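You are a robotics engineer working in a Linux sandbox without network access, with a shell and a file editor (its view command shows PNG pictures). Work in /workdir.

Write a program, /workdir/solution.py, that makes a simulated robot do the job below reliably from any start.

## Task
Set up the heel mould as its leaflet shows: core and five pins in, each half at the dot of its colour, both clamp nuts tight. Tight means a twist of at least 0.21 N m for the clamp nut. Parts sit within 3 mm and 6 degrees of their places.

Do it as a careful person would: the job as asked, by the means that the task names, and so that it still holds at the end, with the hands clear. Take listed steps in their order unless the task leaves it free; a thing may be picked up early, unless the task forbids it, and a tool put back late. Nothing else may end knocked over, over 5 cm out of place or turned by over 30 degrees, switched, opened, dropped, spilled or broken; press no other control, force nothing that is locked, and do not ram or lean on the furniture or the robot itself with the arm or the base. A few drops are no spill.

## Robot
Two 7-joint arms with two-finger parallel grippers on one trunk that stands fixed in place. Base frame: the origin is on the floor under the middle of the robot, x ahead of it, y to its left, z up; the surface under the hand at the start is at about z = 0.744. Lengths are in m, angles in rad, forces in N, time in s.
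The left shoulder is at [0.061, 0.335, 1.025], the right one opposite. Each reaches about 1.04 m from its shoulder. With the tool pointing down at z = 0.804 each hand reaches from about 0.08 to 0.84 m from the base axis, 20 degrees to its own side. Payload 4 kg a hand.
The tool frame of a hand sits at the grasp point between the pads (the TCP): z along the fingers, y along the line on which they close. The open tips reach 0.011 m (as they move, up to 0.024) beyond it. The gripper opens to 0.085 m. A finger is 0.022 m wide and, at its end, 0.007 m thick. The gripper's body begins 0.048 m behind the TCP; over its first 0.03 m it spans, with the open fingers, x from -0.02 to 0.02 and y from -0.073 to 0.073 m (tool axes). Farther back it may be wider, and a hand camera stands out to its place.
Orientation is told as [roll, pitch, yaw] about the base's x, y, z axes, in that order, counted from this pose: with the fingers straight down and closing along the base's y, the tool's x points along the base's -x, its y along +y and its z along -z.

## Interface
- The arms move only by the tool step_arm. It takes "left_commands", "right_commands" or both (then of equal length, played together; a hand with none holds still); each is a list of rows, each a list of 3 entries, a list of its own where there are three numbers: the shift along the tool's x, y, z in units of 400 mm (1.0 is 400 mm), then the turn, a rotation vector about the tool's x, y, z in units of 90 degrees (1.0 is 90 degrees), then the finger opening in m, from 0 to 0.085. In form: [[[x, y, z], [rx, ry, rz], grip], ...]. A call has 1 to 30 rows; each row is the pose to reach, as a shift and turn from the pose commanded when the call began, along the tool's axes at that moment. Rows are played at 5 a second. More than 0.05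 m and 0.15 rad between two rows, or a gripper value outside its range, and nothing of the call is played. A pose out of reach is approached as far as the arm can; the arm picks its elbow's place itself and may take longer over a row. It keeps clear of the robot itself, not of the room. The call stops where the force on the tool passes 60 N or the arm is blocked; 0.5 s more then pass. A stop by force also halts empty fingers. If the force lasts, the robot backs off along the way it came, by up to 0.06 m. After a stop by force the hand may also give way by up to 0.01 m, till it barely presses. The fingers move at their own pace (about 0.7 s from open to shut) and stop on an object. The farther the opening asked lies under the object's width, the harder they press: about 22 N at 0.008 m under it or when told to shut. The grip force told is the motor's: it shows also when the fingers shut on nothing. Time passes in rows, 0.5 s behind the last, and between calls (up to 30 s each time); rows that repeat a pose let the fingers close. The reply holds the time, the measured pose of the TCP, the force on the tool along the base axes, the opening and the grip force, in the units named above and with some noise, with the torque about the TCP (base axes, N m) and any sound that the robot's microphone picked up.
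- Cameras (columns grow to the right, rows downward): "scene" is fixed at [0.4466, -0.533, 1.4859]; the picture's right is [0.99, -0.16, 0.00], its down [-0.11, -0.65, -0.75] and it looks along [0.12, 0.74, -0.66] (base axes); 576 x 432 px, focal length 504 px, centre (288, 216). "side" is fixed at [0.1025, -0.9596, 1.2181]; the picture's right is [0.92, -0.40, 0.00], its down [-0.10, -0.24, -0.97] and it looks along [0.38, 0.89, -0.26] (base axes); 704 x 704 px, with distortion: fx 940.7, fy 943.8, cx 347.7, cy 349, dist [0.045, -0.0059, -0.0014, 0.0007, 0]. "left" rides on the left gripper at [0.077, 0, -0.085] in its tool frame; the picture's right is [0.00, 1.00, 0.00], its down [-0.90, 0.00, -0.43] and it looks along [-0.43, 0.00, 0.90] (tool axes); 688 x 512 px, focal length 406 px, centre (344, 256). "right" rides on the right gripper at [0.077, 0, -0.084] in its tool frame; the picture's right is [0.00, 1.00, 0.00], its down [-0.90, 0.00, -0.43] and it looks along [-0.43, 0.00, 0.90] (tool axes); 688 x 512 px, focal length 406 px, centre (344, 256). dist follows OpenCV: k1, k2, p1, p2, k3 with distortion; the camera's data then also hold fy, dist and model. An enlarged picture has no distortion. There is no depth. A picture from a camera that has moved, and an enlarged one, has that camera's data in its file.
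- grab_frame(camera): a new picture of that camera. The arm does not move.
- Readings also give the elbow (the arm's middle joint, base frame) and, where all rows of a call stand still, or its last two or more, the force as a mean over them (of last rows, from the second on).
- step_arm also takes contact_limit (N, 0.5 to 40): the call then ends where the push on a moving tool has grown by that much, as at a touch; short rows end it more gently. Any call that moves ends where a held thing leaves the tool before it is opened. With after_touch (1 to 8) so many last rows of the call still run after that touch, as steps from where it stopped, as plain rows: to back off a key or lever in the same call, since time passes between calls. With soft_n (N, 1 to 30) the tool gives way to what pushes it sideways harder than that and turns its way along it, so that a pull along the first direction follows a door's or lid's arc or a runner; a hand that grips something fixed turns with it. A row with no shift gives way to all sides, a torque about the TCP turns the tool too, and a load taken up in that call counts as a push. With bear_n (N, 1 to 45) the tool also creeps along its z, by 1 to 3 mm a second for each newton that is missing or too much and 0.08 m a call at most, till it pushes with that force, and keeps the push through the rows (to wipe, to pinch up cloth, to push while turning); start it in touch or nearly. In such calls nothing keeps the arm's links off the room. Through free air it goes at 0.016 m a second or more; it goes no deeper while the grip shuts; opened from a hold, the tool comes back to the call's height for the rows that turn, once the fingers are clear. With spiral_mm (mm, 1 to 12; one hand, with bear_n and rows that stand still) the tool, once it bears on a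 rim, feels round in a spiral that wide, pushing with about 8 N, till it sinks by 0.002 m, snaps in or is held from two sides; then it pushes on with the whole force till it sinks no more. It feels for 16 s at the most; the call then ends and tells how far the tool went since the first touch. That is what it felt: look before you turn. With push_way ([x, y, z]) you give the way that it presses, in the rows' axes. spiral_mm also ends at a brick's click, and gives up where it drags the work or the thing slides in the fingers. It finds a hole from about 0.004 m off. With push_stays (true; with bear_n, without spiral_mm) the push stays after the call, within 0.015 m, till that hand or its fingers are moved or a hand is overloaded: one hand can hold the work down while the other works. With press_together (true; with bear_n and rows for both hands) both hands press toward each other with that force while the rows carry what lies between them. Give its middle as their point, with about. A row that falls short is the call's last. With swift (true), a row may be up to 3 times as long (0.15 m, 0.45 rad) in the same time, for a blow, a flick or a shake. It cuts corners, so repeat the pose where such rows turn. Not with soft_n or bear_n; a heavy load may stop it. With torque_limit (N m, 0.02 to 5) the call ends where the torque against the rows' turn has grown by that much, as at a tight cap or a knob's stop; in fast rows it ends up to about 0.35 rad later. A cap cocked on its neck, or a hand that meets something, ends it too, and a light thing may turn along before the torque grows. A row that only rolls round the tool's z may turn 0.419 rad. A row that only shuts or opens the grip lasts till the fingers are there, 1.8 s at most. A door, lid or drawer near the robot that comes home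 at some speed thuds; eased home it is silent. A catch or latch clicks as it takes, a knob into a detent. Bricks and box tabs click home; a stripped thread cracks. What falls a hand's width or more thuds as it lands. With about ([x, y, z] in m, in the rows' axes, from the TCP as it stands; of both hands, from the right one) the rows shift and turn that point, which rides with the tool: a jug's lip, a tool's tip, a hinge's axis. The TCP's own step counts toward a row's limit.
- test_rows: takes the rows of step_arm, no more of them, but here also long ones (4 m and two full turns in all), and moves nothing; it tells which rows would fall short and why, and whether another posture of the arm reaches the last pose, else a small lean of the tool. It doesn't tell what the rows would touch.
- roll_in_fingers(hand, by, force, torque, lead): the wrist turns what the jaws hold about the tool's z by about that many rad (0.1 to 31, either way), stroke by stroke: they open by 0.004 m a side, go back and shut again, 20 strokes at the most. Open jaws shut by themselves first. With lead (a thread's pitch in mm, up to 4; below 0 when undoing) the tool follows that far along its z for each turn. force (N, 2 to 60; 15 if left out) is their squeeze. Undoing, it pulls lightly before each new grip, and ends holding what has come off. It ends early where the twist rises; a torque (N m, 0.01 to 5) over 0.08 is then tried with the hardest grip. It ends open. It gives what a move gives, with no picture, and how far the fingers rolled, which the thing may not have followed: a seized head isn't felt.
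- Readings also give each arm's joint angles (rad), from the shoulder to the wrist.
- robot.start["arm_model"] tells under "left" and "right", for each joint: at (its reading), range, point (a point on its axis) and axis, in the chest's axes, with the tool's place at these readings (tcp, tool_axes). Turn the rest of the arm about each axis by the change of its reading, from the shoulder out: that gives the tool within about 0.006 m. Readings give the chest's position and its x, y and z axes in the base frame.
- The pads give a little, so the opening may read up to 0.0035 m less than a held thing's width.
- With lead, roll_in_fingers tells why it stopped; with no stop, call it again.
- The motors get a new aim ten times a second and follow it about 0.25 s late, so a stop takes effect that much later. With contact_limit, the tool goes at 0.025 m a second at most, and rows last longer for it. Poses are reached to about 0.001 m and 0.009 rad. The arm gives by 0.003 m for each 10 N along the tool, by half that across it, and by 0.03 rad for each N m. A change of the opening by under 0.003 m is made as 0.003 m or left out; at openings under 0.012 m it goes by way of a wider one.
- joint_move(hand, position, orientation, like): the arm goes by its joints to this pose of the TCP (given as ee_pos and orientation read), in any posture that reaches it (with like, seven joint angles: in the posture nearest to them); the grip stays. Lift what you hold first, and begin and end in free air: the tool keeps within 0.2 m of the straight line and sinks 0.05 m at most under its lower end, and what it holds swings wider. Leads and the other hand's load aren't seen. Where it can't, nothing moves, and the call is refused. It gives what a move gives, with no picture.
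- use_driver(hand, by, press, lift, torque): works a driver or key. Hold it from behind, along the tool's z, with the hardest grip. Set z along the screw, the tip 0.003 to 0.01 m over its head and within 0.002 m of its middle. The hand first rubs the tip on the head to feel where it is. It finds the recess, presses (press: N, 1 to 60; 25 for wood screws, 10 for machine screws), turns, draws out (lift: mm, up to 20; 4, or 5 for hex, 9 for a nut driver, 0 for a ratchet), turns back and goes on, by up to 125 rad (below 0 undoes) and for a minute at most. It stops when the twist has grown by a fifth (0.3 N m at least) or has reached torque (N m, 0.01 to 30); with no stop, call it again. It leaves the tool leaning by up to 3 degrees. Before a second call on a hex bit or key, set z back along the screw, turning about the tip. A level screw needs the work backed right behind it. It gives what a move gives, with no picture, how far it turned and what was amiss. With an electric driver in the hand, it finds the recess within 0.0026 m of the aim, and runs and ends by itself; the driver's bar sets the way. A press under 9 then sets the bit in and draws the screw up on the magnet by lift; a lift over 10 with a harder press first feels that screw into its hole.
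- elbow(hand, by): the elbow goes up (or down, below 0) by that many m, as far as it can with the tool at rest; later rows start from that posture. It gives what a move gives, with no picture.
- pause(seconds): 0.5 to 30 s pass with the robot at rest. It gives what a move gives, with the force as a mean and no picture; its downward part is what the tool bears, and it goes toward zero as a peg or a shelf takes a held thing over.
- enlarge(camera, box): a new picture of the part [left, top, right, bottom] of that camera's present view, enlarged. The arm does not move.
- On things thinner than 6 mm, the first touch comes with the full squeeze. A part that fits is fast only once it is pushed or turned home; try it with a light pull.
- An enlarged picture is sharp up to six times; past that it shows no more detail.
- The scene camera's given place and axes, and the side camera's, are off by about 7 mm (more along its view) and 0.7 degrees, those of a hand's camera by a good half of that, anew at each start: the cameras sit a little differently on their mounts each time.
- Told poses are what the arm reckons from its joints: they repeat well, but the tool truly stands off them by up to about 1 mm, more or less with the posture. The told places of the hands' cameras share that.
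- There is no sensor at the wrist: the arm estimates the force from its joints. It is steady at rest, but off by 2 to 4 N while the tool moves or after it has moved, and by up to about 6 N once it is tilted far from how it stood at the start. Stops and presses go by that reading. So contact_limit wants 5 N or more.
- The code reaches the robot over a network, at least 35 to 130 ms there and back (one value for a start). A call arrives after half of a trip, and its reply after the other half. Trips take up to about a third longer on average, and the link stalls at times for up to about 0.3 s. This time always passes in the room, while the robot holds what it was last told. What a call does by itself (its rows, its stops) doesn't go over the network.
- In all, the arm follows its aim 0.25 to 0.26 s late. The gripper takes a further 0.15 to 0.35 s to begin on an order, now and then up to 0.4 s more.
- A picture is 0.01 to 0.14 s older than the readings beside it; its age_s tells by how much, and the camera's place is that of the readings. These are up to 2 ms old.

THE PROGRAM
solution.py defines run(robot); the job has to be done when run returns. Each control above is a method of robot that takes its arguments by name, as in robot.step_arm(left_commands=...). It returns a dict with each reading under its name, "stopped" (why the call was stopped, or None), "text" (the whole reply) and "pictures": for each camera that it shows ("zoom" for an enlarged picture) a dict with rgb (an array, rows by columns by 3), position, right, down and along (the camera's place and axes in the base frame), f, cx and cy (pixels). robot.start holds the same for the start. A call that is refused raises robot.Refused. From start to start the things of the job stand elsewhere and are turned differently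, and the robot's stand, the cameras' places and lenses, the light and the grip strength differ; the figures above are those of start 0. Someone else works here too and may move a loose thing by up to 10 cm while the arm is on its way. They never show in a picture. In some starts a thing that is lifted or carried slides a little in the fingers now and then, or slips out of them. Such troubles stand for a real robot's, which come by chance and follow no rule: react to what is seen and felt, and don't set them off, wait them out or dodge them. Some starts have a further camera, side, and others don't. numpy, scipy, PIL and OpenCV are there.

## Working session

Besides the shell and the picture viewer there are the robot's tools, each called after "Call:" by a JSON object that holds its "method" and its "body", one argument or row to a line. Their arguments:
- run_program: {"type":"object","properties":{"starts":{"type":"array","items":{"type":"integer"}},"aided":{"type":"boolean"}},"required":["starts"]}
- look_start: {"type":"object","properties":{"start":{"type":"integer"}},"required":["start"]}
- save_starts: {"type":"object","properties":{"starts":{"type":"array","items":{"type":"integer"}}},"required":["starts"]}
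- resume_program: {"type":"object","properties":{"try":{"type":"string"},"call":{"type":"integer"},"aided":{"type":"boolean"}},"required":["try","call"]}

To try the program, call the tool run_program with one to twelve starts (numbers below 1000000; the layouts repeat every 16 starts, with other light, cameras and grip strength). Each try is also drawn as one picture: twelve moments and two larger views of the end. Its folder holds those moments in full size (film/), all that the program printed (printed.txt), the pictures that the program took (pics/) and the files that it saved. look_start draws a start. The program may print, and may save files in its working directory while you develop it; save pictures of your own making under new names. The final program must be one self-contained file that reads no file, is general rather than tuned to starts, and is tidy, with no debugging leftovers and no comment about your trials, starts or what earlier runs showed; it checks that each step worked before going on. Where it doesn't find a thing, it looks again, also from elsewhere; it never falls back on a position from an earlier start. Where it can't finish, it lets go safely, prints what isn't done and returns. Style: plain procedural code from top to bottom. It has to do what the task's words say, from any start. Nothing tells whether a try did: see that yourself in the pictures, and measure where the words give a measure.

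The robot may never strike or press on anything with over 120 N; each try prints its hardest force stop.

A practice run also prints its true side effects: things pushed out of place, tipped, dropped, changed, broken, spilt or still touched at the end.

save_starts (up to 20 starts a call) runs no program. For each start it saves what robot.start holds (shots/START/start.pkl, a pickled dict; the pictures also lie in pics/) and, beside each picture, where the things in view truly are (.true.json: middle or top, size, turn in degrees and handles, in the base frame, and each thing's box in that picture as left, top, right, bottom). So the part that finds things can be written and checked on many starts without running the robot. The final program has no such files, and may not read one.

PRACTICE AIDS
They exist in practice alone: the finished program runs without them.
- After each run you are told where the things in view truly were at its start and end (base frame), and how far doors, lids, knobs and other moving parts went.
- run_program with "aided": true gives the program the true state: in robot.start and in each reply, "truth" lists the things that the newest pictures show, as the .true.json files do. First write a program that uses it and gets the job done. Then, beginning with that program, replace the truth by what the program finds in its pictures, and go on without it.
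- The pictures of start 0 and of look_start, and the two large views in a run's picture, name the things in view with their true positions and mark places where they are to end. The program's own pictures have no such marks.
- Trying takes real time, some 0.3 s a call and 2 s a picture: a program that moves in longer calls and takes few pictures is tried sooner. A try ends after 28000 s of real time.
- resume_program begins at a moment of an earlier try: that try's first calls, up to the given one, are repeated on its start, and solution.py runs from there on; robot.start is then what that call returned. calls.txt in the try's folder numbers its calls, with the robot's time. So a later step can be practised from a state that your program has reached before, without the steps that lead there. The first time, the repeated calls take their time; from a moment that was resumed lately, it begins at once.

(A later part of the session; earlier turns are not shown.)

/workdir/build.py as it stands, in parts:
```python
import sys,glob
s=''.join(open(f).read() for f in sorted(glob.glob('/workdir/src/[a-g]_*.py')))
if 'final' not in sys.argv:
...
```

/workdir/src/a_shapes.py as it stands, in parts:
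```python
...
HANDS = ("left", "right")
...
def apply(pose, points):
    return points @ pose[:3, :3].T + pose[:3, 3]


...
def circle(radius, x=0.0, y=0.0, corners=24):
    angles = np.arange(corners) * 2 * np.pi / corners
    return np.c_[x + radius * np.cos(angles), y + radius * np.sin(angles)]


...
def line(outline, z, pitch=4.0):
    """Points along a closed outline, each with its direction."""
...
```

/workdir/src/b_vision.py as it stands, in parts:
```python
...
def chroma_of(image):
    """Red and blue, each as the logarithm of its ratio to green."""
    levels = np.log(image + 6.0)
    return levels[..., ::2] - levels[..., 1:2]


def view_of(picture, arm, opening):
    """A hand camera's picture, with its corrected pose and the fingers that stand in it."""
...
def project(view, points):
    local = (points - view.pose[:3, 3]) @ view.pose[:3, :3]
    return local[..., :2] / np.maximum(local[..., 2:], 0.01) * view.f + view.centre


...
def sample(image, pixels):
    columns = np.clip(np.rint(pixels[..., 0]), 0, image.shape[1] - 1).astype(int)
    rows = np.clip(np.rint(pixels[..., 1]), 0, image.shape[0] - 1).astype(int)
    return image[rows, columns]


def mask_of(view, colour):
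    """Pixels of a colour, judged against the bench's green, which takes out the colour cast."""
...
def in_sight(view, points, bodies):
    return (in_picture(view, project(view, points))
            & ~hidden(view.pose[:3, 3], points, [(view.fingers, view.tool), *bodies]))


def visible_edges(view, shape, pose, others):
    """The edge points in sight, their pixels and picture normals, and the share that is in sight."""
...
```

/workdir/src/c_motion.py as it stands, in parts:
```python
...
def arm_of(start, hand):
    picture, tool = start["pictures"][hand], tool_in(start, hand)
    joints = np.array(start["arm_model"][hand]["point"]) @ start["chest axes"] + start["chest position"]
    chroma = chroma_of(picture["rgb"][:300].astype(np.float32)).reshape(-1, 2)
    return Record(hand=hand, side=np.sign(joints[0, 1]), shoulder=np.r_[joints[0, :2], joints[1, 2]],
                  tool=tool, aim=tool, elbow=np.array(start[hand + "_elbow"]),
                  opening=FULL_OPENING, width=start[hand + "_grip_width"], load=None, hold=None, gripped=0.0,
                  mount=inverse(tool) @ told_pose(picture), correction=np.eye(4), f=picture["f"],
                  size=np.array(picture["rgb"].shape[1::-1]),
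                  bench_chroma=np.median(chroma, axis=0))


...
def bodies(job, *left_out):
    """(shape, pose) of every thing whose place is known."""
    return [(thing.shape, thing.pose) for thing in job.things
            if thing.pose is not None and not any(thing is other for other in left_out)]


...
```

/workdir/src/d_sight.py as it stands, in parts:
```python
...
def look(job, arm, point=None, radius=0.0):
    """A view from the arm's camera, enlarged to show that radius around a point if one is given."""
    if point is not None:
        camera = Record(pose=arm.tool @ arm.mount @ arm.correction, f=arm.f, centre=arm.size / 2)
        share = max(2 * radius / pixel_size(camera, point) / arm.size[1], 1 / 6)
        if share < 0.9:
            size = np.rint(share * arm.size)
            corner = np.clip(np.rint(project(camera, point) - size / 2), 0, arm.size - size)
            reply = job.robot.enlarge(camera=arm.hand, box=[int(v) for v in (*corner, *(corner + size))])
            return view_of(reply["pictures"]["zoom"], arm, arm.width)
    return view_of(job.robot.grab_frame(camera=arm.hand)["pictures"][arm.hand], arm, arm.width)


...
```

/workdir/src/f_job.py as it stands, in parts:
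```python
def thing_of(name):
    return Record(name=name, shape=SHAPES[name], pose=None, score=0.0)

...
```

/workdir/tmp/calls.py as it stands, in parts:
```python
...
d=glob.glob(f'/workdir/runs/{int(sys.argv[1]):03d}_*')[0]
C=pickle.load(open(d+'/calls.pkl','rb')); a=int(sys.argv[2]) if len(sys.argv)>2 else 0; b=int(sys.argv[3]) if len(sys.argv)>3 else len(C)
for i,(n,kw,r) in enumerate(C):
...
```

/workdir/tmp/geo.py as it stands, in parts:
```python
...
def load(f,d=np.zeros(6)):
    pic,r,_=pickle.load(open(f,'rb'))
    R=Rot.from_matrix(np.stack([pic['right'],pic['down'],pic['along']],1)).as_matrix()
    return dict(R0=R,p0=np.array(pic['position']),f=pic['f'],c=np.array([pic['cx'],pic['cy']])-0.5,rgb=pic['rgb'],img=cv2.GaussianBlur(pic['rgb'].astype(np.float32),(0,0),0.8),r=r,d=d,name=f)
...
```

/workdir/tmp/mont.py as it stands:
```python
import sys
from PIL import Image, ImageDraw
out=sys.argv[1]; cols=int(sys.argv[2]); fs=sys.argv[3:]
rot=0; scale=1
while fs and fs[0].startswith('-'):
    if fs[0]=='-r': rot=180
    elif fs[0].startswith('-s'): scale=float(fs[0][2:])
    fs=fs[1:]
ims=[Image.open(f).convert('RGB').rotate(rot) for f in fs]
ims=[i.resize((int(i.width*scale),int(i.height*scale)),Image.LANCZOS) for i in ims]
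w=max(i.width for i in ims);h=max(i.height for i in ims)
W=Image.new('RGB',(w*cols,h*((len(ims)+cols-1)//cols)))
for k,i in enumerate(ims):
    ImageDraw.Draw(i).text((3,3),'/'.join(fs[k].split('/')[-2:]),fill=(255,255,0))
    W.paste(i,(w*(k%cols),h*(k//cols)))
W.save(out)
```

```bash
cd /workdir && for d in runs/008_*; do echo $d; grep -v match $d/log.txt | sed -e 's/^\[[^]]*\] //' -e '/err/s/(.*)//' -e 's/ yaw.*//' -e 's/tilt 0//' -e 's/  */ /g'| cut -c1-150 | tr '\n' ';'; echo; grep -E "match (core|sprue)" $d/log.txt | sed 's/.*match//' | tr '\n' ';'; grep "\] sprue" $d/log.txt | cut -c1-90; done; python3 tmp/mont.py tmp/a.png 3 -s0.42 runs/008_*/map.png
```

```text
runs/008_start0
cal left (637.6 100.2 766.6 | -0.0 -0.0 -85.1) (0.6 -7.0 -6.4 | 0.1 -0.1 -0.4);cal right (637.5 100.3 766.5 | -0.0 -0.0 -85.4) (2.2 -1.4 3.4 | 0.3 -0.1 0.2);chase frame 0.0 None ;red half 0.87 err [-0.7 -0.6 0.3] ;blue half 0.91 err [0. 1.4 0.4] ;top plate 0.83 err [-0.4 0.5 0.7] ;pin rack 0.98 (778.0 139.1 744.6 | -0.0 -0.0 92.8) ;bush stand 0.85 err [-0.2 0.5 0.6] ;clamp nut 1.0 err [-0.6 0.7 0.5] ;clamp nut 1.0 err [-0.5 0.7 0.4] ;sprue bush 0.91 err [-0.1 1. 0.3] tilt 61;core 0.81 err [ 1.6 0.5 -0.4] ;cpu 19;
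 sprue bush [0.727 0.2  ] 0.91; core [0.493 0.178] 0.79; core [0.493 0.177] 0.79; core [0.493 0.177] 0.69; core [0.494 0.177] 0.81;[56 122s] sprue bush 0.91 (713.7 198.8 749.1 | 0.0 61.0 1.2) err [-0.1  1.   0.3] tilt 61 
runs/008_start10
cal left (595.1 -77.7 759.5 | -0.0 0.0 -96.2) (3.5 -5.8 -2.3 | 0.1 -0.1 -0.3);cal right (595.3 -77.0 758.4 | -0.0 0.0 -96.1) (-0.2 5.0 -4.0 | 0.1 0.5 0.2);chase frame 0.99 err [-0.6 0.8 0. ] ;red half 0.0 None ;blue half 0.89 err [ 0.6 -1. -0.2] ;top plate 0.0 None ;pin rack 0.98 (735.8 -58.9 736.8 | -0.0 -0.0 98.9) ;bush stand 0.87 err [-0.5 0.1 -0.1] ;clamp nut 1.0 err [-0.1 0.3 -0.4] ;clamp nut 1.0 err [ 0.6 -0. -0.4] ;sprue bush 0.58 err [-0.5 0.9 0.5] ;core 0.86 err [-0.7 0.9 0.3] ;cpu 23;
 sprue bush [ 0.487 -0.359] 0.49; sprue bush [ 0.565 -0.354] 0.34; sprue bush [ 0.691 -0.368] 0.34; core [0.605 0.066] 0.86; sprue bush [ 0.485 -0.36 ] 0.58; sprue bush [ 0.781 -0.39 ] 0.17; sprue bush [ 0.488 -0.36 ] 0.52;[59 135s] sprue bush 0.58 (487.5 -359.1 736.7 | 0.0 0.0 -0.0) err [-0.5  0.9  0.5] tilt 0 
runs/008_start11
cal left (629.3 -145.5 764.5 | -0.0 -0.0 -95.0) (-0.5 -3.6 5.5 | -0.2 0.3 -0.2);cal right (628.2 -143.6 764.1 | -0.0 -0.0 -94.9) (-6.3 1.9 5.0 | 0.1 -0.3 -0.2);chase frame 0.92 err [-1.6 1. -0.5] ;red half 0.95 err [-1.2 1. 0.1] ;blue half 0.95 err [ 1.3 -1.6 0.1] ;top plate 0.92 err [ 1.1 -1.1 0.3] ;pin rack 0.97 (757.9 -128.7 742.2 | -0.0 0.0 76.3) ;bush stand 0.86 err [-0.9 0.9 0.2] ;clamp nut 1.0 err [-1.4 1. 0.1] ;clamp nut 1.0 err [-0.3 0.6 0.1] ;sprue bush 0.89 err [-1. 1. -0.1] ;core 0.86 err [ 1.4 -0.3 0.5] ;cpu 20;
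 sprue bush [ 0.737 -0.42 ] 0.5; sprue bush [ 0.502 -0.413] 0.34; sprue bush [ 0.629 -0.424] 0.35; core [ 0.736 -0.42 ] 0.25; core [0.729 0.034] 0.27; core [ 0.885 -0.06 ] 0.0; sprue bush [ 0.742 -0.421] 0.75; core [ 0.617 -0.577] 0.27; core [ 0.696 -0.572] 0.29; core [ 0.529 -0.571] 0.39; sprue bush [ 0.737 -0.42 ] 0.89; core [ 0.525 -0.563] 0.42; core [ 0.616 -0.575] 0.04; core [ 0.696 -0.573] 0.25; core [ 0.82 -0.31] 0.0; core [ 0.916 -0.322] 0.15; core [0.437 0.047] 0.86;[74 132s] sprue bush 0.89 (737.0 -420.0 742.1 | 0.0 0.0 0.0) err [-1.   1.  -0.1] tilt 0 y
runs/008_start2
cal left (636.3 -139.2 754.3 | -0.0 -0.0 -95.4) (-4.1 1.1 3.5 | 0.1 -0.1 0.1);cal right (636.9 -138.8 754.0 | -0.0 -0.0 -95.7) (3.4 -5.0 3.6 | -0.3 0.3 0.0);chase frame 0.78 err [-0. -0.3 -0.8] ;red half 0.9 err [-1.6 -1.8 0. ] ;blue half 0.95 err [-0.8 -1.3 -0. ] ;top plate 0.97 err [-1.9 -2. 0.2] ;pin rack 0.97 (762.0 -132.6 732.0 | -0.0 0.0 93.1) ;bush stand 0.84 err [-0.4 -0.8 0. ] ;clamp nut 1.0 err [ 0.4 -0.3 -0.1] ;clamp nut 1.0 err [-0.3 -0.7 -0.1] ;sprue bush 0.95 err [-0.6 -0.2 0. ] tilt 61;core 0.84 err [-0.4 -2.3 0.3] ;cpu 21;
 sprue bush [ 0.543 -0.15 ] 0.95; core [0.471 0.044] 0.71; core [ 0.529 -0.566] 0.34; core [ 0.697 -0.568] 0.27; core [ 0.62  -0.572] 0.29; core [0.469 0.043] 0.54; core [0.471 0.043] 0.84;[61 136s] sprue bush 0.95 (556.6 -151.0 736.8 | 0.0 61.0 175.9) err [-0.6 -0.2  0. ] tilt 
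runs/008_start7
cal left (596.5 -27.8 753.5 | -0.0 0.0 -95.3) (0.2 -1.3 -4.7 | -0.4 -0.2 -0.3);cal right (596.6 -28.7 753.5 | -0.0 0.0 -95.6) (-1.7 -2.8 -4.8 | 0.2 0.0 0.3);chase frame 0.7 err [ 0.7 -0.4 -0.1] ;red half 0.98 err [ 0.6 -1.3 0.2] ;blue half 0.91 err [-0.1 -0.6 0.4] ;top plate 0.95 err [-0.3 0.6 0.4] ;pin rack 0.96 (749.9 -33.7 731.4 | -0.0 -0.0 71.9) ;bush stand 0.81 err [ 0.1 -1.2 0.4] ;clamp nut 1.0 err [ 0.3 -0.8 0.3] ;clamp nut 1.0 err [ 0.7 -0.6 0.3] ;sprue bush 0.98 err [ 0.8 -0.4 -0.1] tilt 180;core 0.85 err [ 0.6 -0.4 0.6] ;cpu 13;
 sprue bush [ 0.462 -0.026] 0.98; core [0.439 0.171] 0.52; core [ 0.656 -0.307] 0.17; core [ 0.659 -0.458] 0.25; core [ 0.491 -0.455] 0.34; core [ 0.582 -0.462] 0.41; core [ 0.488 -0.447] 0.36; core [ 0.656 -0.323] 0.21; core [ 0.711 -0.516] 0.23; core [0.439 0.17 ] 0.85;[61 127s] sprue bush 0.98 (461.8 -26.4 756.7 | 180.0 -0.0 180.0) err [ 0.8 -0.4 -0.1] tilt
runs/008_start9
cal left (647.1 57.5 771.9 | 0.0 0.0 -86.5) (-3.8 1.7 -3.3 | 0.3 -0.2 -0.1);cal right (646.6 56.4 771.5 | 0.0 0.0 -86.4) (-2.4 3.4 -3.3 | 0.1 0.0 -0.5);chase frame 0.93 err [-0.1 -0.6 -0.1] ;red half 0.9 err [ 1.5 -0.3 -0.8] ;blue half 0.94 err [ 1.3 -0.1 -0.7] ;top plate 0.91 err [ 0.8 -0.3 -0.4] ;pin rack 0.98 (761.0 116.4 749.6 | -0.0 0.0 104.4) ;bush stand 0.84 err [ 0.2 -0.4 -0.3] ;clamp nut 1.0 err [-0.3 -0.8 -0.5] ;clamp nut 1.0 err [-0.5 -1. -0.5] ;sprue bush 0.81 err [ 1.3 -0.6 0.2] ;core 0.83 err [-0.5 -0.5 -0.1] ;cpu 20;
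 sprue bush [0.834 0.143] 0.78; core [0.559 0.197] 0.69; sprue bush [0.835 0.14 ] 0.81; core [0.56  0.198] 0.73; core [0.559 0.199] 0.79; core [0.558 0.198] 0.83;[59 131s] sprue bush 0.81 (828.3 139.4 749.4 | -0.0 -0.0 0.0) err [ 1.3 -0.6  0.2] tilt 0 
```

View /workdir/tmp/a.png

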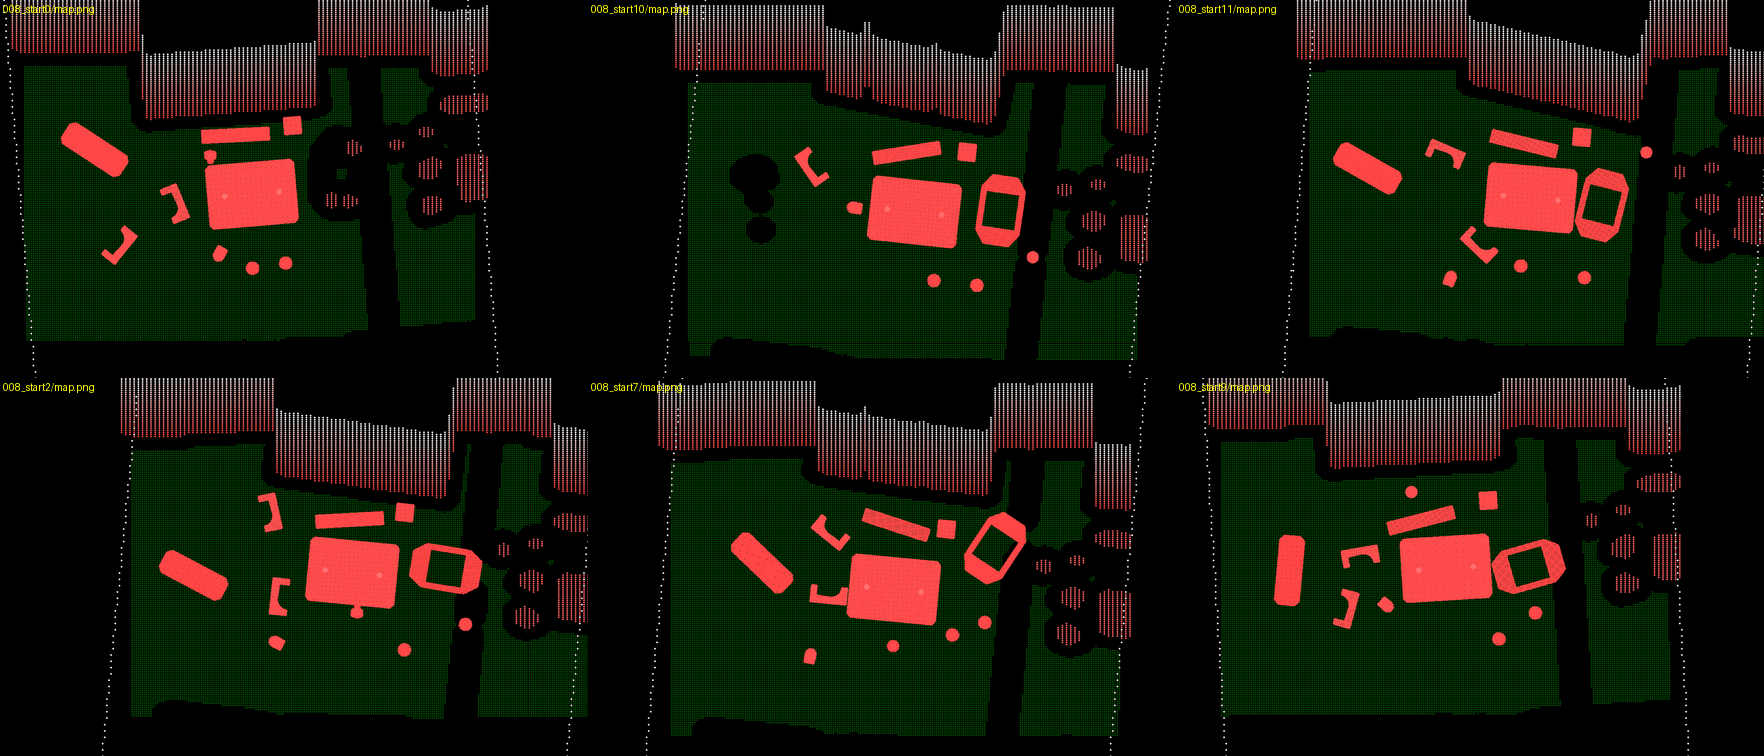

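```bash
cd /workdir && export OMP_NUM_THREADS=1 OPENBLAS_NUM_THREADS=1 && cat > tmp/off.py <<'EOF'
import glob,pickle,sys,os,time
exec(''.join(open(f).read() for f in sorted(glob.glob('/workdir/src/[a-g]_*.py'))))
np.set_printoptions(precision=3,suppress=True,linewidth=200)
def P(p): return 'None' if p is None else '('+' '.join(f'{v:.1f}' for v in p[:3,3]*1e3)+' | '+' '.join(f'{v:.1f}' for v in Rotation.from_matrix(p[:3,:3]).as_euler('xyz',degrees=True))+')'
class Run:
    def __init__(s,run,start):
        s.d=f'/workdir/runs/{run:03d}_start{start}'; s.C=pickle.load(open(s.d+'/calls.pkl','rb'))
        j=s.job=pickle.load(open(s.d+'/job.pkl','rb'))
        T=[]
        for n,p,sc in j.things:
            t=thing_of(n); t.pose=p; t.score=sc; T.append(t)
        j.things=T; j.base=T[0]
        s.frames=[i for i,c in enumerate(s.C) if c[0]=='grab_frame']; s.zooms=[i for i,c in enumerate(s.C) if c[0]=='enlarge']
    def rgb(s,n): return cv2.imread(glob.glob(s.d+f'/pics/{n:03d}_*.png')[0])[...,::-1]
    def view(s,n):
        name,kw,r=s.C[n]; h=kw['camera']; pic=dict(list(r['pictures'].values())[0]); pic['rgb']=s.rgb(n)
        w=[c[2][h+'_grip_width'] for c in s.C[:n] if isinstance(c[2],dict) and h+'_grip_width' in c[2]][-1]
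        return view_of(pic,s.job.arms[HANDS.index(h)],w)
    def thing(s,n): return [t for t in s.job.things if t.name==n][0]
COL=dict(bench=(0,60,0),brass=(0,220,255),grey=(160,160,160),wood=(40,90,150),red=(0,0,255),blue=(255,80,0))
def maskim(v):
    im=np.zeros(v.image.shape,np.uint8)
    for c,k in COL.items(): im[mask_of(v,c)]=k
    return im
def draw(v,bods=(),col=(255,0,255),im=None):
    im=v.image[...,::-1].astype(np.uint8).copy() if im is None else im
    for sh,p in bods:
        for x,y in visible_edges(v,sh,p,[b for b in bods if b[1] is not p])[1]: cv2.circle(im,(int(x*8),int(y*8)),8,col,-1,cv2.LINE_AA,3)
    return im
def mont(ims,cols,s=1,name='/workdir/tmp/a.png'):
    ims=[cv2.resize(i,(int(688*s),int(512*s)),interpolation=cv2.INTER_AREA) for i in ims]
    while len(ims)%cols: ims.append(ims[0]*0)
    cv2.imwrite(name,np.vstack([np.hstack(ims[i:i+cols]) for i in range(0,len(ims),cols)]))
EOF
cat > tmp/t4.py <<'EOF'
exec(open('tmp/off.py').read())
ims=[]
for s,k in((0,1),(10,5),(10,3)):
    r=Run(8,s); v=r.view(r.frames[-6:][k if s==0 else (4 if k==5 else 1)]); ims+=[draw(v),maskim(v)]
    if k==5:
        for p in ([.617,.294+.015,.751],[.6,.4,.737],[.55,.25,.737]): c=sample(v.image,project(v,np.array(p))); print(c,chroma_of(c)-v.bench_chroma,v.bench_chroma)
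mont(ims[::2]+ims[1::2],3,.75)
EOF
python3 tmp/t4.py
```

```text
Traceback (most recent call last):
  File "/workdir/tmp/t4.py", line 4, in <module>
    r=Run(8,s); v=r.view(r.frames[-6:][k if s==0 else (4 if k==5 else 1)]); ims+=[draw(v),maskim(v)]
                  ~~~~~~^^^^^^^^^^^^^^^^^^^^^^^^^^^^^^^^^^^^^^^^^^^^^^^^^^
  File "<string>", line 16, in view
  File "<string>", line 14, in rgb
IndexError: list index out of range
```

View /workdir/tmp/a.png

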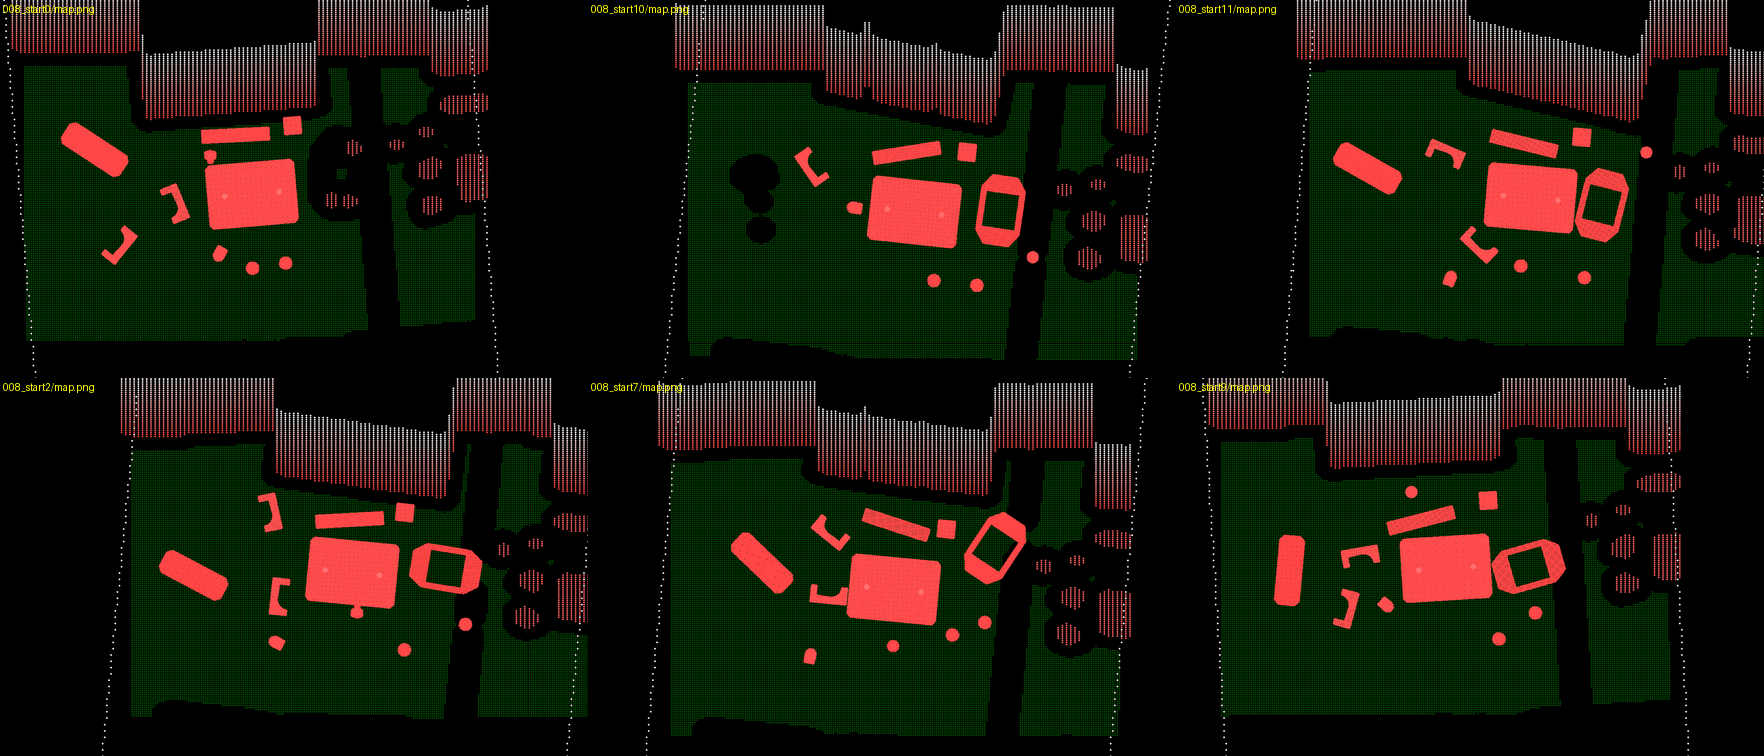

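```bash
cd /workdir && export OMP_NUM_THREADS=1 OPENBLAS_NUM_THREADS=1 && ls runs/008_start0/pics/*.png | xargs -n1 basename | tr '\n' ' '; python3 -c "
exec(open('tmp/off.py').read())
r=Run(8,0); print(r.frames,r.zooms); print(r.C[r.frames[2]][2]['text'][:300]); print(r.C[r.frames[2]][2]['pictures'])"
```

```text
000_left.png 000_right.png 000_scene.png 000_side.png 001_left.png 007_left.png 009_left.png 012_left.png 014_left.png 022_right.png 025_right.png 027_right.png 030_right.png 036_right.png 037_zoom.png 038_zoom.png 040_zoom.png 041_zoom.png 042_zoom.png 043_zoom.png 044_zoom.png 045_zoom.png 048_right.png 052_right.png 053_zoom.png 058_left.png 059_zoom.png 060_zoom.png 061_zoom.png 063_left.png 064_zoom.png 066_zoom.png 067_zoom.png 071_left.png 072_zoom.png 073_zoom.png [1, 5, 7, 9, 11, 16, 18, 20, 22, 26, 36, 39, 43, 48, 54] [27, 28, 29, 30, 31, 32, 33, 34, 40, 44, 45, 46, 49, 50, 51, 55, 56]
taken
{'left': {'position': array([0.659, 0.056, 1.05 ]), 'right': array([ 0.419, -0.894, -0.16 ]), 'down': array([-0.885, -0.441,  0.146]), 'along': array([-0.201,  0.08 , -0.976]), 'f': 405.9, 'cx': 344.0, 'cy': 256.0, 'age_s': 0.022}}
```

```bash
cd /workdir && export OMP_NUM_THREADS=1 OPENBLAS_NUM_THREADS=1 && python3 - <<'EOF'
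s=open('tmp/off.py').read()
s=s.replace("glob.glob(s.d+f'/pics/{n:03d}_*.png')[0]","s.files()[sorted(s.frames+s.zooms).index(n)]").replace("    def thing(s,n)","    def files(s): return sorted([f for f in glob.glob(s.d+'/pics/*.png') if '/000_' not in f],key=lambda f:int(os.path.basename(f).split('_')[0]))\n    def thing(s,n)")
open('tmp/off.py','w').write(s)
EOF
python3 tmp/t4.py
```

```text
[254.466 254.523 252.847] [0.088 0.117] [-0.088 -0.123]
[107.148 118.368 102.775] [-0.006 -0.011] [-0.088 -0.123]
[105.242 110.723  99.197] [0.04  0.019] [-0.088 -0.123]
```

View /workdir/tmp/a.png

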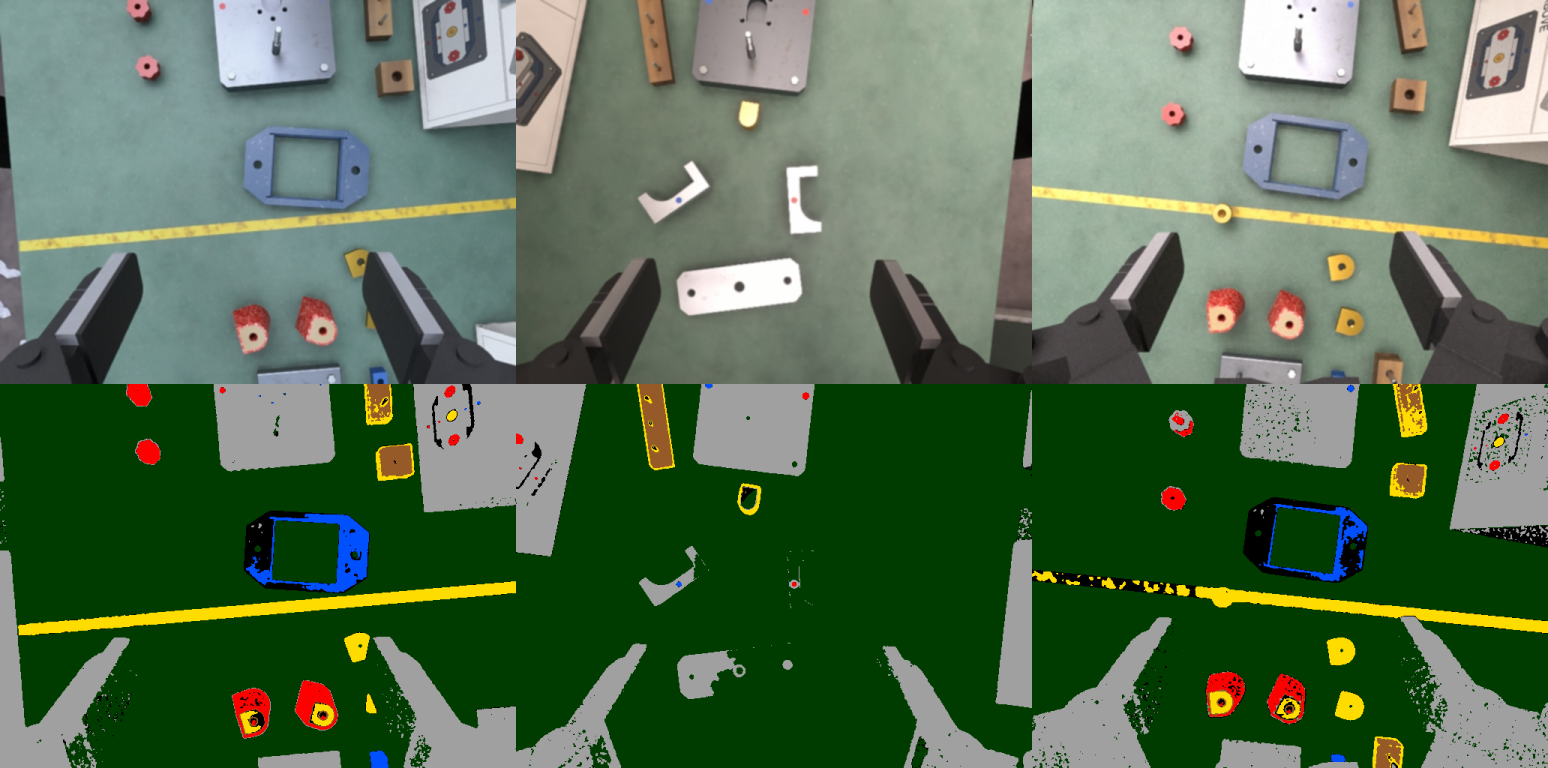

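```bash
cd /workdir && export OMP_NUM_THREADS=1 OPENBLAS_NUM_THREADS=1 && cat > tmp/t5.py <<'EOF'
exec(open('tmp/off.py').read())
D=[]
for d in sys.argv[1:]:
    if not os.path.exists(d+'/job.pkl'): continue
    r=Run(int(d.split('/')[-1][:3]),int(d.split('start')[1])); B=bodies(r.job)
    for n in r.frames[:15]:
        v=r.view(n)
        for sh,p in B:
            tops=apply(p,sh.skin[sh.normals@p[2,:3]>0.4]); tops=tops[::len(tops)//200+1]; tops=tops[in_sight(v,tops,B)]
            if len(tops)>25: c=np.median(sample(v.image,project(v,tops)),0); D.append((sh.colour,c,v.bench_chroma))
            for pt,col in sh.dots:
                q=apply(p,pt[None])
                if in_sight(v,q,B)[0]: D.append((col+'dot',sample(v.image,project(v,q))[0],v.bench_chroma))
        q=r.job.room[::997]; q=q[in_sight(v,q,B)&(abs(q[:,1]-B[0][1][1,3])<.45)]
        for c in sample(v.image,project(v,q)): D.append(('bench',c,v.bench_chroma))
C={**COL,'bench':(0,130,0),'reddot':(180,100,255),'bluedot':(255,255,0),'steel':(255,255,255)}
im=np.zeros((750,1500,3),np.uint8)
for k in (0,1):
  X=lambda r:int(k*750+250+r*400); Y=lambda b:int(350-b*400)
  for g in np.arange(-1,1.3,.2):
    if -.6<g<1.25: cv2.line(im,(X(g),0),(X(g),750),(50,50,50)); cv2.putText(im,f'{g:.1f}',(X(g),740),0,.4,(255,)*3)
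    cv2.line(im,(0,Y(g)),(1500,Y(g)),(50,50,50)); cv2.putText(im,f'{g:.1f}',(k*750,Y(g)),0,.4,(255,)*3)
for n,c,b in D:
    k=int(c.max()>235); r_,b_=chroma_of(c)-b*(1-k); cv2.circle(im,(X(r_),Y(b_)),2,C[n],-1)
cv2.imwrite('tmp/a.png',im); print(np.percentile([c.max() for n,c,b in D if n=='bench'],[1,50,90,98,99]), np.unique(np.array([b for n,c,b in D]),axis=0).T)
EOF
python3 tmp/t5.py runs/008_*
```

```text
[ 98.311 144.015 171.524 184.571 188.12 ] [[-0.252 -0.205 -0.169 -0.165 -0.16  -0.159 -0.152 -0.15  -0.14  -0.134 -0.103 -0.088]
 [-0.043 -0.02  -0.036 -0.104 -0.026 -0.062 -0.07  -0.104 -0.093 -0.087 -0.102 -0.123]]
```

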